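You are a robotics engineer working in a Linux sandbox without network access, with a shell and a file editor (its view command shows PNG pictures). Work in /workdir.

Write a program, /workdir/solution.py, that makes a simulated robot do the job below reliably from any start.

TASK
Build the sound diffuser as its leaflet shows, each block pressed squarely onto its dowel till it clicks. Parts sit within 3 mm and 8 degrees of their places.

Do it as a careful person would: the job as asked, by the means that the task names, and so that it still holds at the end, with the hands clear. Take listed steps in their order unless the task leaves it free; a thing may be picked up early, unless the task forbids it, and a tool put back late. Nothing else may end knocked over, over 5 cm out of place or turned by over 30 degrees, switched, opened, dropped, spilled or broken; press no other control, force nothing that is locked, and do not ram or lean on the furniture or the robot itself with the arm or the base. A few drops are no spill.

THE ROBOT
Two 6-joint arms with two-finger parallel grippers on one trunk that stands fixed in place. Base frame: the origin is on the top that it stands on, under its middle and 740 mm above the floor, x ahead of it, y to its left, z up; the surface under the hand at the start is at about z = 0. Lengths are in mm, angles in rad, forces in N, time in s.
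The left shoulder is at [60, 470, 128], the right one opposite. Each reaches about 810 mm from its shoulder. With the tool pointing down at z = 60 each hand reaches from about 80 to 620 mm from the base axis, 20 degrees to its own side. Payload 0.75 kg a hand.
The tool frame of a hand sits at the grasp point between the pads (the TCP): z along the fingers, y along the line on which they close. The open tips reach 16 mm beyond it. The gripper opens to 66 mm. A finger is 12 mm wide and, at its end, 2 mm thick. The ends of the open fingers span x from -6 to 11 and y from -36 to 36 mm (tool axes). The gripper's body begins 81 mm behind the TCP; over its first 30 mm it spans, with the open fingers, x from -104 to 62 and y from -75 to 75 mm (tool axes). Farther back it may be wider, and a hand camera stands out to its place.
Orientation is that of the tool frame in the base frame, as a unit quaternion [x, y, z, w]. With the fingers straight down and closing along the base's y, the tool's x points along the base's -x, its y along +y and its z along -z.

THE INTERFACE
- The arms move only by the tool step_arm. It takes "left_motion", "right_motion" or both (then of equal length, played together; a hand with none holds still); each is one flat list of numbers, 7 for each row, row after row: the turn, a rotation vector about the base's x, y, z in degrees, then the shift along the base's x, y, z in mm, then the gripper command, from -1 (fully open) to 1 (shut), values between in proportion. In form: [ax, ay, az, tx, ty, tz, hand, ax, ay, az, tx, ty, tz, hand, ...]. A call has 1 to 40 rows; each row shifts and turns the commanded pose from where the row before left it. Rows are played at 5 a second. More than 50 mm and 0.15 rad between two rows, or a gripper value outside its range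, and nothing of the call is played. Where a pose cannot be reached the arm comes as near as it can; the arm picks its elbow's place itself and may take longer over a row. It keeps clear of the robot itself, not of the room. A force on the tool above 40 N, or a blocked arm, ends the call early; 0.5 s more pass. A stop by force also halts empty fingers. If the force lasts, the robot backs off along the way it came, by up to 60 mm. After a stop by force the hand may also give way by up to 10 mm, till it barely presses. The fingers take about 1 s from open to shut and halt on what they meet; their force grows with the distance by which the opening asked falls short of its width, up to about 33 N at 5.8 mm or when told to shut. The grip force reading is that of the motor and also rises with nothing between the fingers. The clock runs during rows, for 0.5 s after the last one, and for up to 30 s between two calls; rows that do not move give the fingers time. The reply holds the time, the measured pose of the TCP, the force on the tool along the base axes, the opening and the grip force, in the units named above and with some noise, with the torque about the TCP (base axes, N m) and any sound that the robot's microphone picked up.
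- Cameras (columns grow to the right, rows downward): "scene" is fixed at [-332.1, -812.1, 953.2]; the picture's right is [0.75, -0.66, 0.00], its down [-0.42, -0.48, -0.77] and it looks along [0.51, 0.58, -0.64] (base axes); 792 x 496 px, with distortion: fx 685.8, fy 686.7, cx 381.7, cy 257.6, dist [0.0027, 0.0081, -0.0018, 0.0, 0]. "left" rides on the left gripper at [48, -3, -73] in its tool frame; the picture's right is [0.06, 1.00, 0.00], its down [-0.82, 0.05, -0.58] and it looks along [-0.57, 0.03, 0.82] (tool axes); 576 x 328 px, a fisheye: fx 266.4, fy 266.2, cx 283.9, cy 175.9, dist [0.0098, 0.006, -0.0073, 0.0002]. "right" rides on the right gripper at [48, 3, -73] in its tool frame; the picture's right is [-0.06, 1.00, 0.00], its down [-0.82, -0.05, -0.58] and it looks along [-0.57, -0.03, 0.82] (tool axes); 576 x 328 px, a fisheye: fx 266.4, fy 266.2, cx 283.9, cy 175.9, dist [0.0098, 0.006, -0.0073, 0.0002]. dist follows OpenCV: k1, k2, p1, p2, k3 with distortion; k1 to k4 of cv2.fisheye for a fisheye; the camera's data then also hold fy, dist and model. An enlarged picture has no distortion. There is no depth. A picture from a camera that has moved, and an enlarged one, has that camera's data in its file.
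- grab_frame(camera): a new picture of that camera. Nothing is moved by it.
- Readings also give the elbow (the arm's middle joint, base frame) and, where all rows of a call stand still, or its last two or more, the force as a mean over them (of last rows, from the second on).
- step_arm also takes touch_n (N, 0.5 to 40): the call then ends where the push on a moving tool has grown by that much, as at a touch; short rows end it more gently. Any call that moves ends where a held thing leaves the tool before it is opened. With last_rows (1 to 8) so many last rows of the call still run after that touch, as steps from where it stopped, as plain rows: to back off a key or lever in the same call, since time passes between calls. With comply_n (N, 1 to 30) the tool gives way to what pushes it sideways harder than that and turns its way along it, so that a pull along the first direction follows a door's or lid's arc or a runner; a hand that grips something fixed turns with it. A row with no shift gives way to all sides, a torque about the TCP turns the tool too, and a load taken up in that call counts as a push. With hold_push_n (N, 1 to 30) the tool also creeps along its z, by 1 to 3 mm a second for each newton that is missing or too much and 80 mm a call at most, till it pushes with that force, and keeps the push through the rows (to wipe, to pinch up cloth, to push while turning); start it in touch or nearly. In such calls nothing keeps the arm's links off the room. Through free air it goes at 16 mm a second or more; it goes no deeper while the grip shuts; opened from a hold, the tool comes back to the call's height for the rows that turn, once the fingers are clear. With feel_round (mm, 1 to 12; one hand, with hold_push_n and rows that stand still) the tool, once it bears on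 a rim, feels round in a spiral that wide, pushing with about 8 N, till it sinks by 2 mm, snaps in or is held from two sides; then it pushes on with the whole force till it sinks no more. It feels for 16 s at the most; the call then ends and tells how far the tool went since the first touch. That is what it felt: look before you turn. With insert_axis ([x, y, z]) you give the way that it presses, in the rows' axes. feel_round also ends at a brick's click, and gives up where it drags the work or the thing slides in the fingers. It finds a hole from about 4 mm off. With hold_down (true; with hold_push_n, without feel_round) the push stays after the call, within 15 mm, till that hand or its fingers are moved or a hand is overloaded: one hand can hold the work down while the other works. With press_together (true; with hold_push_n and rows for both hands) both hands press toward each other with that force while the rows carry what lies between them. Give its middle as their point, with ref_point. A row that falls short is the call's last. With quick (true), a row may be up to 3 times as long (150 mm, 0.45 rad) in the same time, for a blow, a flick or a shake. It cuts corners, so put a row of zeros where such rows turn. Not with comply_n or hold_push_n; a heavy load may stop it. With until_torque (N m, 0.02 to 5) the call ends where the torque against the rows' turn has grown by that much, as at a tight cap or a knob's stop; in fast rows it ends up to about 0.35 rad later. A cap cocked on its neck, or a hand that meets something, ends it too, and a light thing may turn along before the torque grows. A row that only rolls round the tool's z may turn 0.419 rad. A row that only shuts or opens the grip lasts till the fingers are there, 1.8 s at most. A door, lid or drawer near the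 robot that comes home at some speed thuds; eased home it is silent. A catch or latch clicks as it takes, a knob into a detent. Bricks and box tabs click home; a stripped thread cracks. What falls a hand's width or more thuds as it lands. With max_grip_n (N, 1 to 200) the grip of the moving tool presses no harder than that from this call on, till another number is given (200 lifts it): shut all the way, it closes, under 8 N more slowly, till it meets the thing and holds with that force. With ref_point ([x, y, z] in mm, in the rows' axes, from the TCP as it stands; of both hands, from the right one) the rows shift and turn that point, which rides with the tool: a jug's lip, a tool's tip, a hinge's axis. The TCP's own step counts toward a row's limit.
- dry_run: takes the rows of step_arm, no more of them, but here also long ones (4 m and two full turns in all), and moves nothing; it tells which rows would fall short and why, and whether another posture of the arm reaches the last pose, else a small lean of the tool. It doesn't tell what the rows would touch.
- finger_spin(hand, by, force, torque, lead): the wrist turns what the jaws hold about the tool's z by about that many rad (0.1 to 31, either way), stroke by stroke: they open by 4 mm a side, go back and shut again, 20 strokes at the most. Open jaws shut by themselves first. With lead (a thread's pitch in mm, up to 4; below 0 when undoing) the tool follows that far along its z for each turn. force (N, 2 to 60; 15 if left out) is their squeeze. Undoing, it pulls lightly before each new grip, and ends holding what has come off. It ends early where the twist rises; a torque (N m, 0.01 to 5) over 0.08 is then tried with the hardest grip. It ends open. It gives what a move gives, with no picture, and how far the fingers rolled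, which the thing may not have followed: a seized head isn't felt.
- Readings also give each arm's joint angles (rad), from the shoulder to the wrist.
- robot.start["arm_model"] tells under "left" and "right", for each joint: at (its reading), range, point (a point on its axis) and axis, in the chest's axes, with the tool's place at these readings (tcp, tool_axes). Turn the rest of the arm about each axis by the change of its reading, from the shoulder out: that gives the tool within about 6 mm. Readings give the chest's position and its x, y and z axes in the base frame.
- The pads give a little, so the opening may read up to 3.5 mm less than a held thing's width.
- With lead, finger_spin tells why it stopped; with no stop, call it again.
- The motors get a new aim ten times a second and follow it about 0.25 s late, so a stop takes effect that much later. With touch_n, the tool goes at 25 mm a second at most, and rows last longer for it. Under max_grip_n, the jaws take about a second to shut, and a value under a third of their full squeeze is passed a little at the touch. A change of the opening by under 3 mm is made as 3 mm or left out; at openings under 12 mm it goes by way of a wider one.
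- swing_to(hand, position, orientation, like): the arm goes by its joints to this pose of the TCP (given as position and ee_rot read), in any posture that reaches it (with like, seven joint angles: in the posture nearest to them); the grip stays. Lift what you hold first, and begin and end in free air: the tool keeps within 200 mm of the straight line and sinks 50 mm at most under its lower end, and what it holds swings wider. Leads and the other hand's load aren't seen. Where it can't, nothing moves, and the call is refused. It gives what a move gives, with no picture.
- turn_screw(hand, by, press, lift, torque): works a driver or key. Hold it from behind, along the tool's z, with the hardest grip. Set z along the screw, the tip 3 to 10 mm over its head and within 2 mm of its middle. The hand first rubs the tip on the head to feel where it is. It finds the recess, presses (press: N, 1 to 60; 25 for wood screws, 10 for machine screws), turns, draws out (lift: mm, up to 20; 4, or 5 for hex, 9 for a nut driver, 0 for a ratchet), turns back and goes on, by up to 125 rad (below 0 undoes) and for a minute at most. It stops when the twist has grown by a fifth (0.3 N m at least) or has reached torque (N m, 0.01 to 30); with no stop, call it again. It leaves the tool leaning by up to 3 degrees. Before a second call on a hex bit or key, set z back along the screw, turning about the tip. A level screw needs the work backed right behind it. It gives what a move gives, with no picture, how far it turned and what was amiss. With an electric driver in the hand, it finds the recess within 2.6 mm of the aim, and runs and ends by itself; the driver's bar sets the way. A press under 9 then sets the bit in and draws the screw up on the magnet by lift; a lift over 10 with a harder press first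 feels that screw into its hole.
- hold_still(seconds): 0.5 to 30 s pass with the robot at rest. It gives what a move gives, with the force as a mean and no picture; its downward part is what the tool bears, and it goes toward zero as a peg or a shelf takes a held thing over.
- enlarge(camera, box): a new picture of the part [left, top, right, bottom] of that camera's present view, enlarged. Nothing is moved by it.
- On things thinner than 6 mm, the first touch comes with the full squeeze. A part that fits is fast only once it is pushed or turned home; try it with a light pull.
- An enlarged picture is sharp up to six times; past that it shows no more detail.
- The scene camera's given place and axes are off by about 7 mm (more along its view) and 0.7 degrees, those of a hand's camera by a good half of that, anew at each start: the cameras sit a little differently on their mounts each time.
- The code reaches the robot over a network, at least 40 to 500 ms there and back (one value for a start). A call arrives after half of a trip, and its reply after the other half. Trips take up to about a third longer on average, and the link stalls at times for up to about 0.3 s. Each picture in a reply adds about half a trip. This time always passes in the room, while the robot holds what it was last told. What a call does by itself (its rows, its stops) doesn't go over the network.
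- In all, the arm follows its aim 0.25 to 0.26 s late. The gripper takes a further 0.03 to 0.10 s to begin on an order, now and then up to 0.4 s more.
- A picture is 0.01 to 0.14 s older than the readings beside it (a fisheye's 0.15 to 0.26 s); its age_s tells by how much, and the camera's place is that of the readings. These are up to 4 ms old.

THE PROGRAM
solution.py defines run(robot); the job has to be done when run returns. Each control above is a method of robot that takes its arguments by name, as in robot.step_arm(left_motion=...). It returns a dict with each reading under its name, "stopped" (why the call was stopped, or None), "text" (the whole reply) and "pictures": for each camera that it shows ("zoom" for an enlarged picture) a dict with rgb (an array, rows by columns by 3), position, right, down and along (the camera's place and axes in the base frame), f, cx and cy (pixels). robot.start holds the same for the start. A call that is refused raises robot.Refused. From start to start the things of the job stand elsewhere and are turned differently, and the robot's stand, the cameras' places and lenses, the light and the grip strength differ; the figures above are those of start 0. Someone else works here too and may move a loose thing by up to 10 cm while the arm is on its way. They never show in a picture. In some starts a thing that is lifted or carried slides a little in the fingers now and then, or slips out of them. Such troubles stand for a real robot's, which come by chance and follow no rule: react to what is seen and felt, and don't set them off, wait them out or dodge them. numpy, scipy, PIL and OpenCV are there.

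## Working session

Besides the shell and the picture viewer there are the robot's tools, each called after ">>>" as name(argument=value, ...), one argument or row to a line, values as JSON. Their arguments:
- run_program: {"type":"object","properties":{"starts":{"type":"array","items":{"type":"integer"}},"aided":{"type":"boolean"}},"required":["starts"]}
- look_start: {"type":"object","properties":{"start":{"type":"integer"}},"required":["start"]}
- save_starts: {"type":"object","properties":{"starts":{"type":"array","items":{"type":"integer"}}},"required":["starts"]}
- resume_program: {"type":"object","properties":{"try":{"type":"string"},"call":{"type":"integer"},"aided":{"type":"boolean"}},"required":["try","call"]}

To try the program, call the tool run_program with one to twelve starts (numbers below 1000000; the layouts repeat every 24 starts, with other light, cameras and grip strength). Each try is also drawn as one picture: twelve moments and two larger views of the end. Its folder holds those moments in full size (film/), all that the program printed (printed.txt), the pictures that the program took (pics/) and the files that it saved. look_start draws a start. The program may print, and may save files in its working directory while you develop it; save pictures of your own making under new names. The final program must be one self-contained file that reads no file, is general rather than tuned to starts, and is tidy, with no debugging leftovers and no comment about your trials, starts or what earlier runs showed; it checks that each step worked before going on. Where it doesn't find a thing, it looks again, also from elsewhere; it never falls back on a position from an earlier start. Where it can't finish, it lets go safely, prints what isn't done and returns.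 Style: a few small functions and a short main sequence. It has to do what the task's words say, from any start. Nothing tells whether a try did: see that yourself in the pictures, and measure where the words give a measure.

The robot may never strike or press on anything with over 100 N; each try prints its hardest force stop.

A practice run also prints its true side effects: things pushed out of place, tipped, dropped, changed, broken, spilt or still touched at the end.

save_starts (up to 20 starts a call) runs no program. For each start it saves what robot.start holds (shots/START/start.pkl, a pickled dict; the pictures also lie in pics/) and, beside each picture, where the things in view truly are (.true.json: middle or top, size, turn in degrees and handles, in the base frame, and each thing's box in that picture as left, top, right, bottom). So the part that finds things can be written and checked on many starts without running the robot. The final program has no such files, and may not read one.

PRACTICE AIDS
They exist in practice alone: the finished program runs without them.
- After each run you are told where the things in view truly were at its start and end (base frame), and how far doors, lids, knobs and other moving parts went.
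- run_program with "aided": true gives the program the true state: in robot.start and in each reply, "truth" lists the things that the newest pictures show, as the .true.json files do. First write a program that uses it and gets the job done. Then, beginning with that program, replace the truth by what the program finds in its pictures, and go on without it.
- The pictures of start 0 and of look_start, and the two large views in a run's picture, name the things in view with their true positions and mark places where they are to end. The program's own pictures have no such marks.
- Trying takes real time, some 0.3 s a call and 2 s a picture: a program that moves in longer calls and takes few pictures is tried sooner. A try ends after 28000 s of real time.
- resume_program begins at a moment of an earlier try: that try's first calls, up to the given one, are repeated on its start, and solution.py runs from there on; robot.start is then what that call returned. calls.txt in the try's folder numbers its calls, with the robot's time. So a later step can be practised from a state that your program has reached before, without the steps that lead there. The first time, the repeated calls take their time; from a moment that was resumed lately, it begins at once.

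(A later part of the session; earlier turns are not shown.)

```bash
cd /workdir && cat src/d_panel.py src/e_blocks.py src/f_world.py
```

```text
# ---------------------------------------------------------------- the panel

BOARD = box((-135, -103, -30), (135, 87, -DOWEL_HEIGHT))
LABEL = np.array([[x, y, -DOWEL_HEIGHT] for x in range(-36, 37, 6) for y in (-95, -85)], float)
CIRCLE = np.array([[np.cos(a), np.sin(a), 0] for a in np.arange(32) * np.pi / 16])


def plane(low, high, height, step):
    """Level points in rows (y) and columns (x)."""
    x, y = np.meshgrid(np.arange(low[0], high[0], step), np.arange(low[1], high[1], step))
    return np.stack([x, y, np.full(x.shape, height)], -1).astype(float)


def bright_spots(view, around, reach):
    """The places of small light things on brown ground, taken to lie as high as the dowel tips."""
    points = plane(around - reach, around + reach, MAT + 31, 1.0)
    image = view.colours(points)
    ground = cv2.GaussianBlur(cv2.morphologyEx(image, cv2.MORPH_OPEN, np.ones((15, 15))), (0, 0), 4)
    spots = cv2.GaussianBlur(np.clip(image - ground, 0, 0.5)[..., 1], (0, 0), 2)
    found = points[(spots == maximum_filter(spots, 15)) & (spots > 0.12) & (ground[..., 0] - ground[..., 1] > 0.08)]
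    return found[view.sees(found)]


def fit_points(view, pose, points, pixels, scale):
    def residuals(step):
        return (view.pixels(apply(nudge(pose, step), points)) - pixels).ravel()
    fit = least_squares(residuals, np.zeros(6), x_scale=[0.01] * 3 + [1] * 3, loss="soft_l1", f_scale=scale)
    return nudge(pose, fit.x), norm(fit.fun.reshape(-1, 2), axis=1)


def dowel_pixels(view, panel):
    """The pixel of each dowel's tip, sought near where it should be, and whether it is clearly there."""
    near = plane((-2.4, -2.4), (2.5, 2.5), 0.0, 0.15).reshape(-1, 3)
    pixels, clear = [], []
    for dowel in DOWELS:
        inner, outer = (view.colours(apply(panel, dowel + near[:, None] + CIRCLE * r - 1.5 * Z))[..., 1] for r in (3.4, 4.6))
        contrast = np.clip(inner - outer, -0.1, 0.5).mean(1)
        weight = np.clip(contrast - contrast.max() + 0.02, 0, None)
        pixels.append(view.pixels(apply(panel, dowel + weight @ near / weight.sum())))
        clear.append(contrast.max() > 0.12)
    return np.array(pixels), np.array(clear) & view.sees(apply(panel, DOWELS))


def find_dowels(view, around, reach):
    """The bare panel's pose (but for a half turn), its dowels' pixels, and which of them show."""
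    spots = bright_spots(view, np.array(around[:2]), reach)
    guesses = [frame(rot(Z * np.arctan2(b[1] - a[1], b[0] - a[0]) + Z * turn), a) @ shift(-dowel)
               for a, b in itertools.combinations(spots, 2) if abs(norm(a - b) - PITCH) < 8
               for turn in (0, np.pi / 2) for dowel in DOWELS[6:9]]

    def nearest(pose):
        distance = norm(apply(pose, DOWELS)[:, None] - spots, axis=2)
        return distance.argmin(1), distance.min(1)

    for panel in sorted(guesses, key=lambda pose: np.minimum(nearest(pose)[1], 15).sum())[:6]:
        index, distance = nearest(panel)
        matched = distance < 15
        if matched.sum() < 13:
            continue
        panel, _ = fit_points(view, panel, DOWELS[matched], view.pixels(spots[index[matched]]), 1.0)
        for _ in range(2):
            pixels, clear = dowel_pixels(view, panel)
            if clear.sum() >= 13:
                panel, off = fit_points(view, panel, DOWELS[clear], pixels[clear], 0.3)
                clear[clear] = off < 1.0
        if clear.sum() >= 13 and panel[2, 2] > 0.97:
            return panel, pixels, clear
    return None


def label_lead(view, panel):
    """How much more the strip for the FRONT label stands out than the same strip at the back."""
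    def contrast(turn):
        points = apply(panel @ frame(rot(Z * turn)), np.r_[LABEL, LABEL + 85 * X, LABEL - 85 * X, LABEL + 20 * Y])
        green = np.where(view.sees(points), view.colours(points)[:, 1], np.nan)
        strip, wood = np.split(green, [len(LABEL)])
        if min(np.isfinite(strip).sum(), np.isfinite(wood).sum()) < 8:
            return 0.0
        return np.nanmedian(strip) - np.nanmedian(wood)
    return contrast(0) - contrast(np.pi)


def calibrate(arms, panel, sightings):
    """Fits the arms' errors and the panel's pose to the dowels' pixels in all views so far."""
    spread = np.r_[0.02, 0.01, 0.01, 0.05, 0.03, 0.035, 0.007, 0.007, 1e-4, 5, 3, 1, [0.004] * 3, [4.0] * 3]
    level = frame(rot(Z * np.arctan2(panel[1, 0], panel[0, 0])), (*panel[:2, 3], MAT + 31))
    scale = np.r_[0.01, 0.01, 0.3, 50, 50, 1.5, spread, spread]

    def residuals(x):
        values, result = x * scale, [x]
        points = apply(nudge(level, values[:6]), DOWELS)
        for arm, error in zip(arms, values[6:].reshape(2, -1)):
            mine = [s for s in sightings if s[0].arm is arm]
            if mine:
                arm.error = error
                tools = arm.forward(np.array([s[0].motors for s in mine]) + error[:6])
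                for tool, (view, pixels, clear) in zip(tools, mine):
                    off = (view.pixels(points, tool @ nudge(view.mount, error[12:])) - pixels)[clear] / view.f
                    result += [off.mean(0) / 0.001, (off - off.mean(0)).ravel() / 0.0008]
        return np.concatenate(result)

    start = np.r_[np.zeros(6), arms[0].error, arms[1].error] / scale
    fit = least_squares(residuals, start, method="lm")
    values = fit.x * scale
    for arm, error in zip(arms, values[6:].reshape(2, -1)):
        arm.error = error
    return nudge(level, values[:6]), float(np.sqrt(np.mean(fit.fun ** 2)))


# ---------------------------------------------------------------- blocks

# In logarithms of the pixel values: (red - green, green - blue), their widths, and the range of lightness.
TINTS = {"white": ((0.08, 0.12), (0.22, 0.25), (4.8, 9)), "yellow": ((0.3, 1.05), (0.3, 0.55), (0, 9)),
         "teal": ((-0.68, 0.05), (0.38, 0.25), (0, 9)), "red": ((0.95, 0.05), (0.42, 0.22), (0, 9)),
         "black": ((0.08, 0.05), (0.22, 0.2), (0, 4.55)), "wood": ((0.38, 0.3), (0.25, 0.22), (0, 9))}


@dataclass(eq=False)
class Block:
    colour: str
    pose: np.ndarray            # at its middle, with z along its length and away from its hole
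    sure: bool = False          # whether a picture has shown which end has the hole

    @property
    def length(self):
        return LENGTH[self.colour]

    @property
    def shape(self):
        return frame(np.diag([SIDE, SIDE, self.length]) / 2)

    @property
    def solid(self):
        return self.pose @ self.shape

    @property
    def place(self):
        return self.pose[:3, 3]

    @property
    def standing(self):
        return abs(self.pose[2, 2]) > 0.7

    def end(self, sign):
        """The frame of the face at the hole's end (-1) or at the other (1)."""
        return self.pose @ shift(Z * sign * self.length / 2)


def span(reach, step):
    return np.arange(-reach, reach + step / 2, step)


def fit_resting(block, views, others, reach=4.0, tilt=0):
    """Moves the block onto its edges in the pictures; with `tilt`, it may lean by so many degrees."""
    def sight(pose):
        return [(view, *outline(view, pose @ block.shape, others)) for view in views]

    if tilt:
        search = steps_over(x=span(reach, 2), y=span(reach, 2), z=span(6, 2), rx=span(tilt, 4) * DEG,
                            ry=span(tilt, 4) * DEG, rz=span(4, 4) * DEG)
        block.pose, _ = fit_edges(sight, block.pose, np.eye(3), search, [0.2, 0.2, 0.2, 20, 20, 20], reach + 14)
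    search = steps_over(x=span(reach, 1), y=span(reach, 1), z=span(2, 2) * (len(views) > 1), rz=span(6, 2) * DEG)
    spread = [0.1, 0.1, 0.2, 20, 20, 5] if tilt else [0.004, 0.004, 0.2, 20, 20, 0.6]
    block.pose, quality = fit_edges(sight, block.pose, np.eye(3), search, spread, reach + 4)
    return quality


def fit_held(arm, view):
    """Measures how the block sits in the fingers, and tells how well that fits the picture."""
    def fit(step):
        pose, quality = fit_edges(lambda pose: [(view, *outline(view, pose @ arm.held.shape, step=1.5))],
                                  view.tool @ nudge(np.eye(4), step) @ flat, view.tool[:3, :3], search, spread, 12)
        return inv(view.tool) @ pose, quality

    view.hand = view.hand[2 * len(FINGER):]         # the camera looks between the fingers
    side = arm.grasp[:3, np.abs(arm.grasp[1, :3]).argmax()]
    flat = frame(rot(np.cross(side * np.sign(side[1]), Y))) @ arm.grasp
    flat[1, 3] = 0
    search = steps_over(x=span(6, 1), y=span(1.5, 0.75) * (1 + arm.askew), z=span(8, 1), ry=span(8, 1) * DEG)
    spread = [0.1 if arm.askew else 0.01, 0.1, 0.01, 9, 1 + 2 * arm.askew, 9]
    fits = [fit(step) for step in steps_over(rx=span(24 * arm.askew, 6) * DEG)]
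    if max(quality for _, quality in fits) < 0.7:
        fits += [fit(step) for step in steps_over(x=span(9, 9), z=span(11, 11), ry=span(39, 13) * DEG)]
    arm.grasp, quality = max(fits, key=lambda f: f[1] - norm(between(flat, f[0]) * np.repeat([0.2, 0.004], 3)))
    return quality


def likeness(image, colour):
    """For each pixel, how well it goes with a colour, from 0 to 1."""
    red, green, blue = np.moveaxis(image, -1, 0)
    (a, b), (width_a, width_b), (low, high) = TINTS[colour]
    tint = np.exp(-0.5 * (((red - green - a) / width_a) ** 2 + ((green - blue - b) / width_b) ** 2) ** 2)
    light = (red + green + blue) / 3
    return tint * np.clip(np.minimum(light - low, high - light) / 0.3 + 0.5, 0, 1)


def level_maps(views, points, colours):
    """What the views agree on in a level plane: the run of edges, and each colour's likeness."""
    total, count = 0, 0.5
    for view in views:
        free, image = view.sample(view.free, view.pixels(points)), view.colours(points)
        vivid = cv2.transform(image, 1.6 * np.eye(3) - 0.2)
        gx, gy = (cv2.Sobel(vivid, -1, *order, scale=0.25) for order in ((1, 0), (0, 1)))
        xx, yy, xy = (cv2.transform(a * b, np.full((1, 3), 1 / 3)) for a, b in ((gx, gx), (gy, gy), (gx, gy)))
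        size = xx + yy + 0.12 * np.sqrt(xx + yy) + 1e-6
        layers = [(xx - yy) / size, 2 * xy / size, *(likeness(image, colour) for colour in colours)]
        total, count = total + np.array(layers) * free, count + free
    return total / count


def rectangles(points, maps, size, count):
    """The best (score, place, yaw) of a rectangle with edges round it and its colour within."""
    step = points[0, 1, 0] - points[0, 0, 0]
    reach = step * (int(np.hypot(*size) / 2 / step) + 2)
    around = plane((-reach, -reach), (reach + 1, reach + 1), 0, step)
    best, best_yaw = np.zeros(points.shape[:2]), np.zeros(points.shape[:2])
    for yaw in np.arange(0, np.pi / (1 + (size[0] == size[1])) - 0.01, min(9 / max(size), 0.14)):
        u, v = np.moveaxis(np.abs(around @ rot(Z * yaw))[..., :2] - np.array(size) / 2, -1, 0)
        sides = np.exp(-(u / step) ** 2 / 2) * (v < -3) - np.exp(-(v / step) ** 2 / 2) * (u < -3)
        within = (u < -3) & (v < -3)
        edges = cv2.filter2D(np.float32(np.cos(2 * yaw)) * maps[0] + np.float32(np.sin(2 * yaw)) * maps[1], -1,
                             sides / np.abs(sides).sum())
        score = edges * cv2.filter2D(maps[2], -1, within / within.sum()) ** 2
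        best_yaw[score > best] = yaw
        best = np.maximum(best, score)
    peaks = np.argwhere((best == maximum_filter(best, 7)) & (best > 0.02))
    return sorted(((best[i, j], points[i, j], best_yaw[i, j]) for i, j in peaks), key=lambda p: -p[0])[:count]


def colour_share(block, views, others):
    points = apply(block.solid, np.concatenate([CORNERS * 0.8, CORNERS * 0.4, np.eye(3) * 0.8, np.eye(3) * -0.8]))
    values = np.concatenate([likeness(view.colours(points), block.colour)[view.sees(points, others)] for view in views])
    return values.sum() / (len(values) + 2)


def block_guesses(views, colours):
    """Blocks that may stand or lie in the area, with a score for each."""
    guesses = []
    for height in sorted({SIDE, *(LENGTH[colour] for colour in colours)}):
        points = plane((60, -640), (600, 640), MAT + height - 1, 2.0)
        these = [colour for colour in colours if height in (SIDE, LENGTH[colour])]
        maps = level_maps(views, points, these)
        for i, colour in enumerate(these):
            size = (LENGTH[colour] if height == SIDE else SIDE, SIDE)
            for score, place, yaw in rectangles(points, maps[[0, 1, 2 + i]], size, 8):
                turn = rot(Z * yaw) @ rot(Y * np.pi / 2 * (height == SIDE))
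                guesses.append((score, Block(colour, frame(turn, (*place[:2], MAT + height / 2)))))
    return sorted(guesses, key=lambda guess: -guess[0])


def find_blocks(views, fixed, wanted):
    """The loose blocks that the pictures show; `wanted` lists their colours, `fixed` holds other boxes."""
    def rate(block, **options):
        others = [*fixed, *(b.solid for b in found if b is not block)]
        return fit_resting(block, views, others, **options) * colour_share(block, views, others) ** 2

    def collides(block, boxes):
        return len(boxes) and gaps(block.solid[None], np.array(boxes)).min() < -8

    found = []
    guesses = [b for score, b in block_guesses(views, sorted(set(wanted))) if score > 0.07 and not collides(b, fixed)]
    while guesses:
        rivals = [b for b in guesses if b.colour == guesses[0].colour and collides(b, [guesses[0].solid])][:3]
        merit, block = max(((rate(b) * (1 + 0.1 * b.standing), b) for b in rivals), key=lambda pair: pair[0])
        guesses = [b for b in guesses if b not in rivals]
        if merit > 0.1:
            found.append(block)
            full = sum(b.colour == block.colour for b in found) == wanted.count(block.colour)
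            guesses = [b for b in guesses if not collides(b, [block.solid]) and not (full and b.colour == block.colour)]
    for block in found:
        level, pose = rate(block), block.pose
        if rate(block, tilt=16) < 1.15 * level:
            block.pose = pose
    return found


def hole_score(view, face):
    """How much more a hole's disc stands out in the middle of the face than the face's own shading."""
    near = plane((-2, -2), (2.1, 2.1), 0.0, 0.5).reshape(-1, 1, 3)
    inner, middle, outer = (gaussian_filter1d(
        np.mean([view.colours(apply(face, near + CIRCLE * r)).mean(-1) for r in (radius - 0.7, radius, radius + 0.7)], 0),
        1.0, mode="wrap") for radius in (3.0, 6.6, 10.2))
    return (np.abs(inner - middle) - np.abs(middle - outer)).mean(1).max()

# ---------------------------------------------------------------- moving about

TABLE, TRUNK = box((-300, -1100, -100), (900, 1100, 0)), box((-90, -65, 0), (65, 65, 400))
MAT_SIZE = np.array([300, 840, MAT])
SHELF = 85.0                        # the height of the underside of the leaflets' shelf
SWEET = rot(Y * -8 * DEG) @ Z       # the direction, in tool axes, in which the camera sees past the fingers


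def furniture(edge):
    """The shelf, its leg and the leaflets on it, given the frame of the shelf's lower front edge."""
    leaflets = shift((6, 0, 17)) @ frame(rot(Y * 20 * DEG)) @ box((0, -1200, 0), (200, 1200, 420))
    return [edge @ box((0, -1200, 0), (300, 1200, 17)), edge @ box((46, -1200, -SHELF), (300, 1200, 0)), edge @ leaflets]


def seat(dowel):
    """A block's pose in the panel's frame when it is home on its dowel."""
    return shift(DOWELS[dowel] + Z * (LENGTH[COLOURS[dowel]] / 2 - DOWEL_HEIGHT))


class Scene:
    """What is known of the things on the table."""

    def __init__(self, robot):
        self.arms = [Arm(robot, "right"), Arm(robot, "left")]
        self.shelf = shift((475, 0, SHELF))
        self.mat = self.panel = self.blocks = None
        self.done = []              # the dowels whose blocks have been pressed home
        self.silent = []            # those of them at which no click was heard
        self.setbacks = 0           # how often the present block has given trouble
        self.stale = True           # whether the table has to be looked over before the next move

    def whim(self, shape):
        """Extra costs that make a plan differ from those that have failed."""
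        return np.random.default_rng(self.setbacks).random(shape) * 0.4 * max(self.setbacks - 1, 0)

    def built(self):
        """The boxes of the panel and of the blocks on it, in the panel's frame."""
        return np.array([BOARD, *(Block(COLOURS[dowel], seat(dowel)).solid for dowel in self.done)])

    def obstacles(self, but=()):
        fixed = [TRUNK, *furniture(self.shelf), *(shift(arm.point[0] * (1, 1, 0)) @ box((-75, -75, 0), (75, 75, 150))
                                                  for arm in self.arms)]
        if self.blocks is None:
            return np.array([*fixed, shift(135 * Z) @ TABLE])
        dowels = [shift(place) @ box((-4, -4, -DOWEL_HEIGHT), (4, 4, 0)) for place in np.delete(DOWELS, self.done, 0)]
        return np.array([*fixed, *self.panel @ self.built(), *self.panel @ np.reshape(dowels, (-1, 4, 4)),
                         *(block.solid for block in self.blocks if block not in but)])

    def surroundings(self, but=()):
        return np.array([TABLE, *([] if self.mat is None else [self.mat]), *self.obstacles(but)])


def body(arm, q):
    """The boxes of the hand, of what it holds and of the forearm, for rows of joint angles."""
    links = arm.foot @ arm.links(q)
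    parts = gripper(arm.opening)
    if arm.held is not None:
        parts = np.r_[parts, [arm.grasp @ arm.held.shape]]
    along = arm.point[4] - arm.point[2]
    axes = np.c_[along / 2, 36 * arm.axis[2], 30 * np.cross(along / norm(along), arm.axis[2])]
    forearm = links[:, 2] @ frame(axes, arm.point[2] + along / 2)
    return np.concatenate([(links[:, 5] @ arm.tool)[:, None] @ parts, forearm[:, None]], 1)


def clearance(boxes, obstacles, enough=20.0):
    """For each row of boxes, its least distance from the obstacles."""
    flat = boxes.reshape(-1, 4, 4)
    middle, half = flat[:, :3, 3], np.abs(flat[:, :3, :3]).sum(-1)
    result = np.full(len(flat), float(enough))
    for obstacle in obstacles:
        apart = (np.abs(middle - obstacle[:3, 3]) - half - np.abs(obstacle[:3, :3]).sum(-1)).max(1)
        near = np.flatnonzero((apart < result) & (result > -2))
        local = inv(obstacle) @ flat[near]
        rough = (np.abs(local[:, :3, 3]) - np.abs(local[:, :3, :3]).sum(-1) - 1) * norm(obstacle[:3, :3], axis=0)
        near = near[rough.max(1) < result[near]]
        if len(near):
            result[near] = np.minimum(result[near], gaps(flat[near], obstacle[None])[:, 0])
    return result.reshape(boxes.shape[:-2]).min(-1)


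def route(scene, arm, goal, margin=22.0):
    """A list of postures that leads through free air to the joint angles `goal`."""
    obstacles, ends = scene.surroundings(but=[arm.held]), np.array([arm.q, goal])
    places, tight = arm.forward(ends)[:, :3, 3], clearance(body(arm, ends), obstacles, margin) - 3

    def free(a, b):
        q = np.linspace(a, b, 30)
        need = (tight + 0.2 * np.maximum(norm(arm.forward(q)[:, None, :3, 3] - places, axis=2) - 40, 0)).min(1)
        return np.all(clearance(body(arm, q), obstacles, margin) >= np.minimum(need, margin))

    lifts = np.array([(x, y, 1) for x, y in ((0, 0), (-0.7, 0), (0.6, 0), (-0.3, 0.6 * arm.sign), (-1.2, arm.sign))])
    raised = [shift(by * lift) @ pose for pose in arm.forward(ends) for lift in lifts for by in (40, 90, 150)]
    q, spare = arm.solve(np.array([*raised, *(frame(upright(0), (300, y * arm.sign, 300)) for y in (150, 400))]))
    nodes = np.r_[ends, q[spare > -0.05]]
    length, checked = norm((nodes[:, None] - nodes) * (3, 3, 2, 1, 1, 0.5), axis=2) + 0.1, set()
    while True:
        distance, toward = dijkstra(length, indices=1, return_predecessors=True)
        if not np.isfinite(distance[0]):
            if margin > 10:
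                return route(scene, arm, goal, margin / 1.6)
            raise Trouble("no free way for the %s arm" % arm.side)
        way = [0]
        while way[-1] != 1:
            way.append(toward[way[-1]])
        legs = set(zip(way, way[1:])) - checked
        if not legs:
            return nodes[way]
        for i, j in legs:
            checked.add((i, j))
            if not free(nodes[i], nodes[j]):
                length[i, j] = length[j, i] = 0


def rest_posture(arm):
    return arm.solve(frame(upright(-0.4 * arm.sign), (270, 440 * arm.sign, 300)))[0]


def travel(scene, arm, goal):
    """Takes the arm to the joint angles `goal`, after putting the other arm out of its way."""
    other = scene.arms[arm is scene.arms[0]]
    for mover, to in ((other, rest_posture(other)), (arm, goal)):
        if mover is arm or np.abs(mover.q - to).max() > 0.1:
            way, pace = route(scene, mover, to), 42.0 if mover.held is None else 30.0
            mover.follow(np.concatenate([mover.swing_path(a, b, pace) for a, b in zip(way, way[1:])]))


def vantages(scene, arm, eyes, target, yaws):
    """The free postures that put the camera at one of the eyes, facing the target, and which eye."""
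    poses = []
    for eye, yaw in itertools.product(eyes, yaws):
        level, way = upright(yaw), (target - eye) / norm(target - eye)
        axis = np.cross(level @ SWEET, way) + 1e-9
        turn = rot(axis / norm(axis) * np.arctan2(norm(axis), way @ level @ SWEET)) @ level
        poses.append(frame(turn, eye - turn @ arm.mount[:3, 3]))
    q, spare = arm.solve(np.array(poses))
    good = spare > 0
    if good.any():
        good[good] = clearance(body(arm, q[good]), scene.surroundings(but=[arm.held]), 25) >= 25
    return q[good], np.repeat(np.arange(len(eyes)), len(yaws))[good]


def look_from(scene, arm, eye, target, points=None):
    """A picture of the target from the eye, or from as near to it as the arm can come."""
    eyes = np.linspace(eye, (200, 400 * arm.sign, 380), 11)
    q, _ = vantages(scene, arm, eyes, np.array(target, float), (0, -0.4, 0.4, -0.8, 0.8, -1.4, 1.4))
    if not len(q):
        raise Trouble("no place to look from")
    travel(scene, arm, q[0])
    return look(arm, points)
```

```bash
cd /workdir && cat src/g_survey.py src/h_plan.py
```

```text
# ---------------------------------------------------------------- getting to know the table

def spread_out(q, count, first):
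    """Some of the postures, as unlike as can be, in an order that keeps the ways short."""
    weighted, chosen = q * (2, 2, 1, 1.5, 2, 0.5), []
    distance = norm(weighted - weighted.mean(0), axis=1)
    for _ in range(min(count, len(q))):
        chosen.append(distance.argmax())
        new = norm(weighted - weighted[chosen[-1]], axis=1)
        distance = np.minimum(distance, new) if len(chosen) > 1 else new
    tour = [first]
    while chosen:
        chosen.sort(key=lambda i: np.abs(q[i] - tour[-1]).max())
        tour.append(q[chosen.pop(0)])
    return tour[1:]


def sight_dowels(scene, view, sightings):
    """Adds the view's dowels, if it shows them, to the calibration."""
    known = scene.panel is not None
    found = find_dowels(view, scene.panel[:3, 3] if known else (380, 0), 220 if known else 340)
    if found:
        panel, pixels, clear = found
        if known and panel[:3, 0] @ scene.panel[:3, 0] < 0:
            panel, pixels, clear = panel @ frame(rot(Z * np.pi)), pixels[::-1], clear[::-1]
        sightings.append((view, pixels, clear))
        scene.panel, _ = calibrate(scene.arms, scene.panel if known else panel, sightings)
    return bool(found)


def learn_arm(scene, arm, sightings):
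    """Looks at the bare panel from many sides, to learn how the arm's readings err."""
    for y in (-40, 90, -150):
        if scene.panel is None:
            target = (380, -y * arm.sign, MAT)
            sight_dowels(scene, look_from(scene, arm, (320, (60 - y) * arm.sign, 370), target), sightings)
    if scene.panel is None:
        raise Trouble("the panel is nowhere to be seen")
    middle = scene.panel[:3, 3]
    eyes = [middle + distance * rot(Z * around * DEG) @ rot(Y * lean * DEG) @ Z
            for distance in (250, 330) for lean in (12, 28, 42) for around in range(0, 360, 30)]
    q, _ = vantages(scene, arm, eyes, middle, np.arange(-3, 3, 0.5))
    far, _ = vantages(scene, arm, np.array([(200, 430, 380), (400, 380, 380)]) * (1, arm.sign, 1), middle, (0, 0.7, -0.7))
    for posture in [*spread_out(q, 8, arm.q), *spread_out(far, 2, arm.q)]:
        travel(scene, arm, posture)
        sight_dowels(scene, look(arm, apply(scene.panel, DOWELS * (1.3, 2.1, 1)), 20), sightings)
    if sum(view.arm is arm for view, _, _ in sightings) < 4:
        raise Trouble("the %s camera does not show the dowels" % arm.side)
    for view, _, _ in sightings:
        view.update()
    if sum(label_lead(view, scene.panel) for view, _, _ in sightings) < 0:
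        scene.panel = scene.panel @ frame(rot(Z * np.pi))
        sightings[:] = [(view, pixels[::-1], clear[::-1]) for view, pixels, clear in sightings]


def learn_arms(scene):
    sightings = []
    for arm in scene.arms:
        learn_arm(scene, arm, sightings)


def overview(scene, arm):
    """Pictures of the arm's half of the table from several places."""
    mirror = np.array([1, arm.sign, 1])
    return [look_from(scene, arm, mirror * (*eye, 380), mirror * (*target, 30)) for eye, target in (
        ((260, 110), (250, 90)), ((220, 120), (385, 150)), ((380, 160), (425, 220)), ((410, 330), (430, 330)),
        ((340, 480), (415, 380)), ((290, 360), (260, 380)), ((200, 430), (380, 380)), ((150, 260), (370, 260)))]


def find_shelf(views):
    """The frame of the shelf's lower front edge: a long line on which all views agree at its height."""
    def strength(yaw):
        points = apply(frame(rot(Z * yaw)), plane((440, -450), (620, 450), 0.0, 2.0))
        return sum(level_maps(views, points + Z * z, [])[0].mean(0) * w for z, w in ((SHELF, 1), (SHELF + 16, 0.5)))

    yaws = span(3, 0.5) * DEG
    scores = np.array([strength(yaw) for yaw in yaws])
    i, j = np.unravel_index(scores.argmax(), scores.shape)
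    return frame(rot(Z * yaws[i])) @ shift((440 + 2 * j, 0, SHELF))


def find_mat(scene, views):
    """The box of the grey mat, which lies square to the shelf on the green table."""
    edge = scene.shelf @ shift(-SHELF * Z)
    grid = plane((-440, -700), (20, 700), MAT, 4.0)
    points, total, count = apply(edge, grid), 0, 0.1
    for view in views:
        red, green, blue = np.moveaxis(view.colours(points), -1, 0)
        seen = view.sees(points.reshape(-1, 3), scene.obstacles()).reshape(green.shape)
        total, count = total + seen * np.clip(green - (red + blue) / 2 - 0.05, -0.07, 0.07), count + seen
    outside = (np.abs(plane((-180, -448), (181, 449), 0, 4.0)) - MAT_SIZE / 2)[..., :2].max(-1)
    score = cv2.filter2D(total / count, -1, np.sign(outside) * (np.abs(outside) < 24), borderType=cv2.BORDER_CONSTANT)
    middle = grid.reshape(-1, 3)[score.argmax()] - MAT / 2 * Z
    return edge @ box(middle - MAT_SIZE / 2, middle + MAT_SIZE / 2)


def find_panel(scene, views):
    """Finds the panel again, wherever it has got to, with the blocks that are on it."""
    points = plane((60, -500), (600, 500), scene.panel[2, 3] - DOWEL_HEIGHT, 4.0)
    poses = [scene.panel]
    for _, place, yaw in rectangles(points, level_maps(views, points, ["wood"]), (270, 190), 2):
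        turn = rot(Z * yaw) @ rot(Z * np.pi * (rot(Z * yaw)[:, 0] @ scene.panel[:3, 0] < 0))
        poses.append(frame(turn, place + Z * DOWEL_HEIGHT) @ shift(-BOARD[:3, 3] * (1, 1, 0)))
    scene.panel, quality = max((fit_panel(scene, views, pose, 7) for pose in poses), key=lambda fit: fit[1])
    if quality < 0.3:
        raise Trouble("the panel is not to be seen")


def survey(scene):
    """Looks over the whole table and finds the blocks that are still loose."""
    views = [view for arm in scene.arms for view in overview(scene, arm)]
    if scene.mat is None:
        scene.shelf = find_shelf(views)
    else:
        find_panel(scene, views)
    wanted = [colour for dowel, colour in enumerate(COLOURS) if dowel not in scene.done]
    scene.blocks = find_blocks(views, [*scene.panel @ scene.built(), *furniture(scene.shelf)], wanted)
    if scene.mat is None:
        scene.mat = find_mat(scene, views)


# ---------------------------------------------------------------- close looks

def fit_panel(scene, views, pose, reach):
    """The panel's pose and how well it fits, from its edges, its free dowels and the blocks on it."""
    def sight(pose):
        boxes, found = pose @ scene.built(), []
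        for view in views:
            others = [*boxes, *furniture(scene.shelf), *(block.solid for block in scene.blocks)]
            others += [view.tool @ view.arm.grasp @ view.arm.held.shape] if view.arm.held else []
            found += [(view, *outline(view, shape, others)) for shape in boxes]
            tips = apply(pose, np.delete(DOWELS, scene.done, 0) - 1.5 * Z)
            outward, rims = np.tile(CIRCLE[::2], (len(tips), 1)), (tips[:, None] + 4 * CIRCLE[::2]).reshape(-1, 3)
            far = view.sees(rims, others) & (np.sum((rims - view.eye) * outward, 1) > -25)
            found.append((view, rims[far], np.cross(Z, outward[far])))
        return found

    search = steps_over(x=span(reach, 1), y=span(reach, 1), rz=span(reach / 2, 0.5) * DEG)
    return fit_edges(sight, pose, np.eye(3), search, [1e-4, 1e-4, 0.01, 2, 2, 0.01], 2 * reach + 2)


def confirm(scene, block, view):
    """Refits a block, and those next to it, to a close picture."""
    for other in scene.blocks:
        if norm(other.place - block.place) < 140:
            trial, rest = Block(other.colour, other.pose), scene.obstacles(but=[other])
            if fit_resting(trial, [view], rest, 7 if other is block else 4) * colour_share(trial, [view], rest) > 0.22:
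                other.pose = trial.pose
            elif other is block:
                raise Trouble("the %s block is no longer where it was" % block.colour)


def end_vantages(scene, block, sign):
    """Postures from which the camera sees one end of the block: worth, arm, joint angles, that end."""
    face = block.end(sign)
    ways = np.array([rot(Z * around * DEG) @ rot(Y * lean * DEG) @ Z
                     for lean in (10, 25, 35, 45, 55) for around in range(0, 360, 20)])
    facing, ring, obstacles = sign * ways @ face[:3, 2], apply(face, CIRCLE[::4] * 13), scene.obstacles(but=[block])
    for distance in (190, 280):
        eyes = face[:3, 3] + distance * ways
        good = [f > 0.3 and not hidden(eye, ring, obstacles).any() for eye, f in zip(eyes, facing)]
        for arm in scene.arms if any(good) else ():
            q, index = vantages(scene, arm, eyes[good], face[:3, 3], np.arange(-3, 3, 0.5))
            worth = facing[good][index] - distance / 2000 - 0.05 * norm(q - arm.q, axis=1)
            if len(q):
                yield worth.max(), arm, q[worth.argmax()], sign


def find_hole(scene, block):
    """Looks at the block's ends till it is plain which has the hole, and turns its frame to suit."""
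    choices, evidence = [*end_vantages(scene, block, 1), *end_vantages(scene, block, -1)], 0.0
    while choices and abs(evidence) < 1:
        _, arm, q, sign = max(choices, key=lambda choice: choice[0])
        choices = [choice for choice in choices if choice[3] != sign]
        travel(scene, arm, q)
        view, seen = look(arm, apply(block.solid, CORNERS), 8), Block(block.colour, block.pose)
        rest = scene.obstacles(but=[block])
        if fit_resting(seen, [view], rest, 6) * colour_share(seen, [view], rest) < 0.22:
            raise Trouble("the %s block is no longer where it was" % block.colour)
        evidence -= sign * (hole_score(view, seen.end(sign)) - 0.11) / 0.07
    block.sure = abs(evidence) >= 1
    if evidence < 0 or (not evidence and block.pose[2, 2] < -0.7):
        block.pose = block.pose @ frame(rot(X * np.pi))

# ---------------------------------------------------------------- planning

QUARTERS = frame(rot(Z * np.arange(4)[:, None] * np.pi / 2))
OPENING = 52.0
# How a hand may lean off a block, in degrees, and by how much it then keeps back.
LEANS = [(0, 0), (0, 8), (-12, 0), (12, 0), (-23, 6), (23, 6), (-34, 10), (34, 10)]


def holds(block):
    """Tool poses in the block's frame in which the fingers can hold it, and a cost for each."""
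    half, poses, costs = block.length / 2, [], []
    for pitch in range(-165, 181, 15):
        depths = {16: 0.0, 36: 0.1, 2 * half - 16: 0.1} if half > 15 else {15: 0.0}
        if abs(pitch) <= 45:
            depths.update({10: 0.05, 5: 0.3, 2: 0.7})
        for depth, cost in depths.items():
            poses.append(frame(upright(0, pitch * DEG), Z * (half - depth)) @ shift(-5 * Z))
            costs.append(cost)
    poses = np.array(poses)
    fits = clearance(poses[:, None] @ np.array(HAND), [block.shape]) > 12
    return poses[fits], np.array(costs)[fits]


def rate(arms, tools, obstacles, lift=45.0):
    """For each arm, the cost of having its open hand at each of the poses, and of lifting it from there."""
    cost = np.full((len(arms), *tools.shape[:-2]), np.inf)
    down = tools[..., 2, 2] < -0.2
    tools = tools[down]
    spare = np.array([np.minimum(arm.solve(tools)[1], arm.solve(shift(lift * Z) @ tools)[1]) for arm in arms])
    room = np.zeros(len(tools))
    for part in np.array_split(np.flatnonzero(spare.max(0) > 0), len(tools) // 2000 + 1):
        room[part] = clearance(tools[part, None] @ gripper(OPENING), obstacles, 12) if len(part) else 0
    value = 0.4 * np.arccos(-np.maximum(tools[:, 2, 2], -1)) ** 2 + ((12 - room) / 10) ** 2 + np.maximum(0.6 - 4 * spare, 0) ** 2
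    cost[:, down] = np.where((spare > 0) & (room > 1), value, np.inf)
    return cost


def headroom(scene, dowel):
    """How far above its seat a block is clear of the dowels and of the blocks around it."""
    near = [LENGTH[COLOURS[other]] for other in scene.done if norm(DOWELS[other] - DOWELS[dowel]) < 1.5 * PITCH]
    return max([DOWEL_HEIGHT, *near]) + 12


def rate_seat(scene, arms, tools, dowel, obstacles):
    """As rate; the camera has to see the block's side, and an upright hand presses best."""
    tilt = np.arcsin(tools[..., 2, 0]) / DEG
    return rate(arms, tools, obstacles, headroom(scene, dowel)) + np.where((tilt < 12) & (tilt > -52), (tilt / 32) ** 2, np.inf)


def stopovers(scene, block):
    """Poses in which the block could be set down, standing or lying, at the roomiest level places."""
    mat = frame(scene.shelf[:3, :3], scene.mat[:3, 3] * (1, 1, 0))
    grid = plane((-330, -385), (130, 390), 0.0, 22.0).reshape(-1, 3)
    inside = (MAT_SIZE / 2 - np.abs(grid))[:, :2].min(1)
    spots = apply(mat, grid + MAT * Z * (inside > 0)[:, None])
    room = clearance(shift(spots)[:, None] @ box((-1, -1, 5), (1, 1, 110)), scene.obstacles(but=[block]), 130)
    worth = np.where((spots[:, 0] > 150) & (np.abs(inside) > 40) & (room > 50), room + np.minimum(np.abs(inside), 70), 0)
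    poses = []
    for _ in range(24):
        best = worth.argmax()
        if worth[best] > 0:
            standing = shift(spots[best] + Z * block.length / 2)
            poses += [standing @ frame(rot(Z * yaw * DEG)) for yaw in (0, 30, 60)]
            if min(abs(inside[best]), room[best] - 5) > block.length / 2 + 10:
                poses += [frame(rot(Z * yaw * DEG) @ rot(Y * np.pi / 2), spots[best] + Z * SIDE / 2) for yaw in range(0, 360, 30)]
        worth[norm(spots - spots[best], axis=1) < (40 if abs(spots[best, 1]) < 100 else 90)] = 0
    return np.reshape(poses, (-1, 4, 4))


class Plan:
    """What it costs to get a block to its dowel (with None: just to get it out of the way)."""

    def __init__(self, scene, block, dowel):
        self.scene, self.block, self.dowel = scene, block, dowel
        self.obstacles = scene.surroundings(but=[block])
        self.holds, self.extra = holds(block)
        self.places = stopovers(scene, block)
        turned = QUARTERS[:, None] @ self.holds
        stops = rate(scene.arms, self.places[:, None, None] @ turned, self.obstacles).min(2)
        if dowel is None:
            self.resting = 9.0 * (norm(self.places[:, :3, 3] - block.place, axis=1) < 100)
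            self.holding = (stops + self.resting[:, None]).min(1, initial=np.inf)
        else:
            self.holding = direct = rate_seat(scene, scene.arms, self.goal @ turned, dowel, self.obstacles).min(1)
            for _ in range(4):
                self.resting = 1 + (stops + (self.holding + self.extra)[:, None]).min((0, 2))
                self.holding = np.minimum(direct, (stops + self.resting[:, None]).min(1, initial=np.inf))

    @property
    def goal(self):
        return self.scene.panel @ seat(self.dowel)

    def pick(self):
        """The best way to take the block, or None."""
        turned = QUARTERS[:, None] @ self.holds
        offsets = np.array([frame(rot(X * lean * DEG)) @ shift(-back * Z) for lean, back in LEANS])
        cost = rate(self.scene.arms, self.block.pose @ turned @ offsets[:, None, None], self.obstacles)
        cost += np.array([(lean / 12) ** 2 + back / 12 for lean, back in LEANS])[:, None, None]
        cost += (self.holding + self.extra + self.scene.whim(self.holding.shape))[:, None, None]
        for a, i, k, g in ranked(cost):
            arm, lean = self.scene.arms[a], LEANS[i][0]
            move = approach(arm, self.block.pose @ turned[k, g] @ offsets[i], self.block.solid, self.obstacles, lean)
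            if move:
                move.cost = cost[a, i, k, g]
                return move

    def put(self, arm):
        """The best way to put the held block down; one with no hover goes to the seat."""
        tools = self.places[:, None] @ QUARTERS @ inv(arm.grasp)
        cost = rate([arm], tools, self.obstacles)[0] + np.minimum(self.resting, 50)[:, None] + self.scene.whim(tools.shape[:2])
        if self.dowel is not None and self.block.sure and not arm.askew:
            seats = (self.goal @ QUARTERS @ inv(arm.grasp))[None]
            tools, cost = np.r_[tools, seats], np.r_[cost, rate_seat(self.scene, [arm], seats, self.dowel, self.obstacles)[0]]
        for i, k in ranked(cost):
            move = (Move(arm, tools[i, k], None, 56) if i == len(self.places) else
                    approach(arm, tools[i, k], tools[i, k] @ arm.grasp @ self.block.shape, self.obstacles))
            if move:
                return move
        raise Trouble("no place for the %s block" % self.block.colour)


def ranked(cost, most=100):
    order = np.argsort(cost, axis=None)[:most]
    return zip(*np.unravel_index(order[np.isfinite(cost.ravel()[order])], cost.shape))


@dataclass
class Move:
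    arm: Arm
    tool: np.ndarray            # where the hand takes the block or lets it go
    hover: np.ndarray           # from there to where it is clear
    opening: float
    cost: float = 0.0


def approach(arm, tool, solid, obstacles, lean=0):
    """How wide the hand opens at a pose, and the way by which it and the block come and go."""
    openings = np.arange(50, 67, 2.0)
    room = clearance(tool @ np.array([gripper(opening) for opening in openings]), obstacles)
    margin = np.minimum(room, (openings - SIDE * (np.cos(lean * DEG) + np.sin(abs(lean) * DEG))) / 2)
    opening = openings[(margin + openings / 100).argmax()]
    for way, length in itertools.product((Z, Z - 0.5 * X, -tool[:3, 2], Z - 1.2 * X), (60, 45)):
        way = way - tool[:3, 1] * (way @ tool[:3, 1])
        hover = length * way / norm(way)
        steps = shift(np.linspace(0, 1, 8)[:, None] * hover)
        hand = clearance((steps @ tool)[:, None] @ gripper(opening), obstacles)
        load = clearance((steps @ solid)[:, None], obstacles)
        if (min(margin.max(), hand.min()) > 1 and hand.min() > min(hand[0] - 1.5, 4) and load.min() > min(load[0], 0) - 1
                and load[-1] > 0 and arm.solve(steps @ tool)[1].min() > 0):
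            return Move(arm, tool, hover, opening)
```

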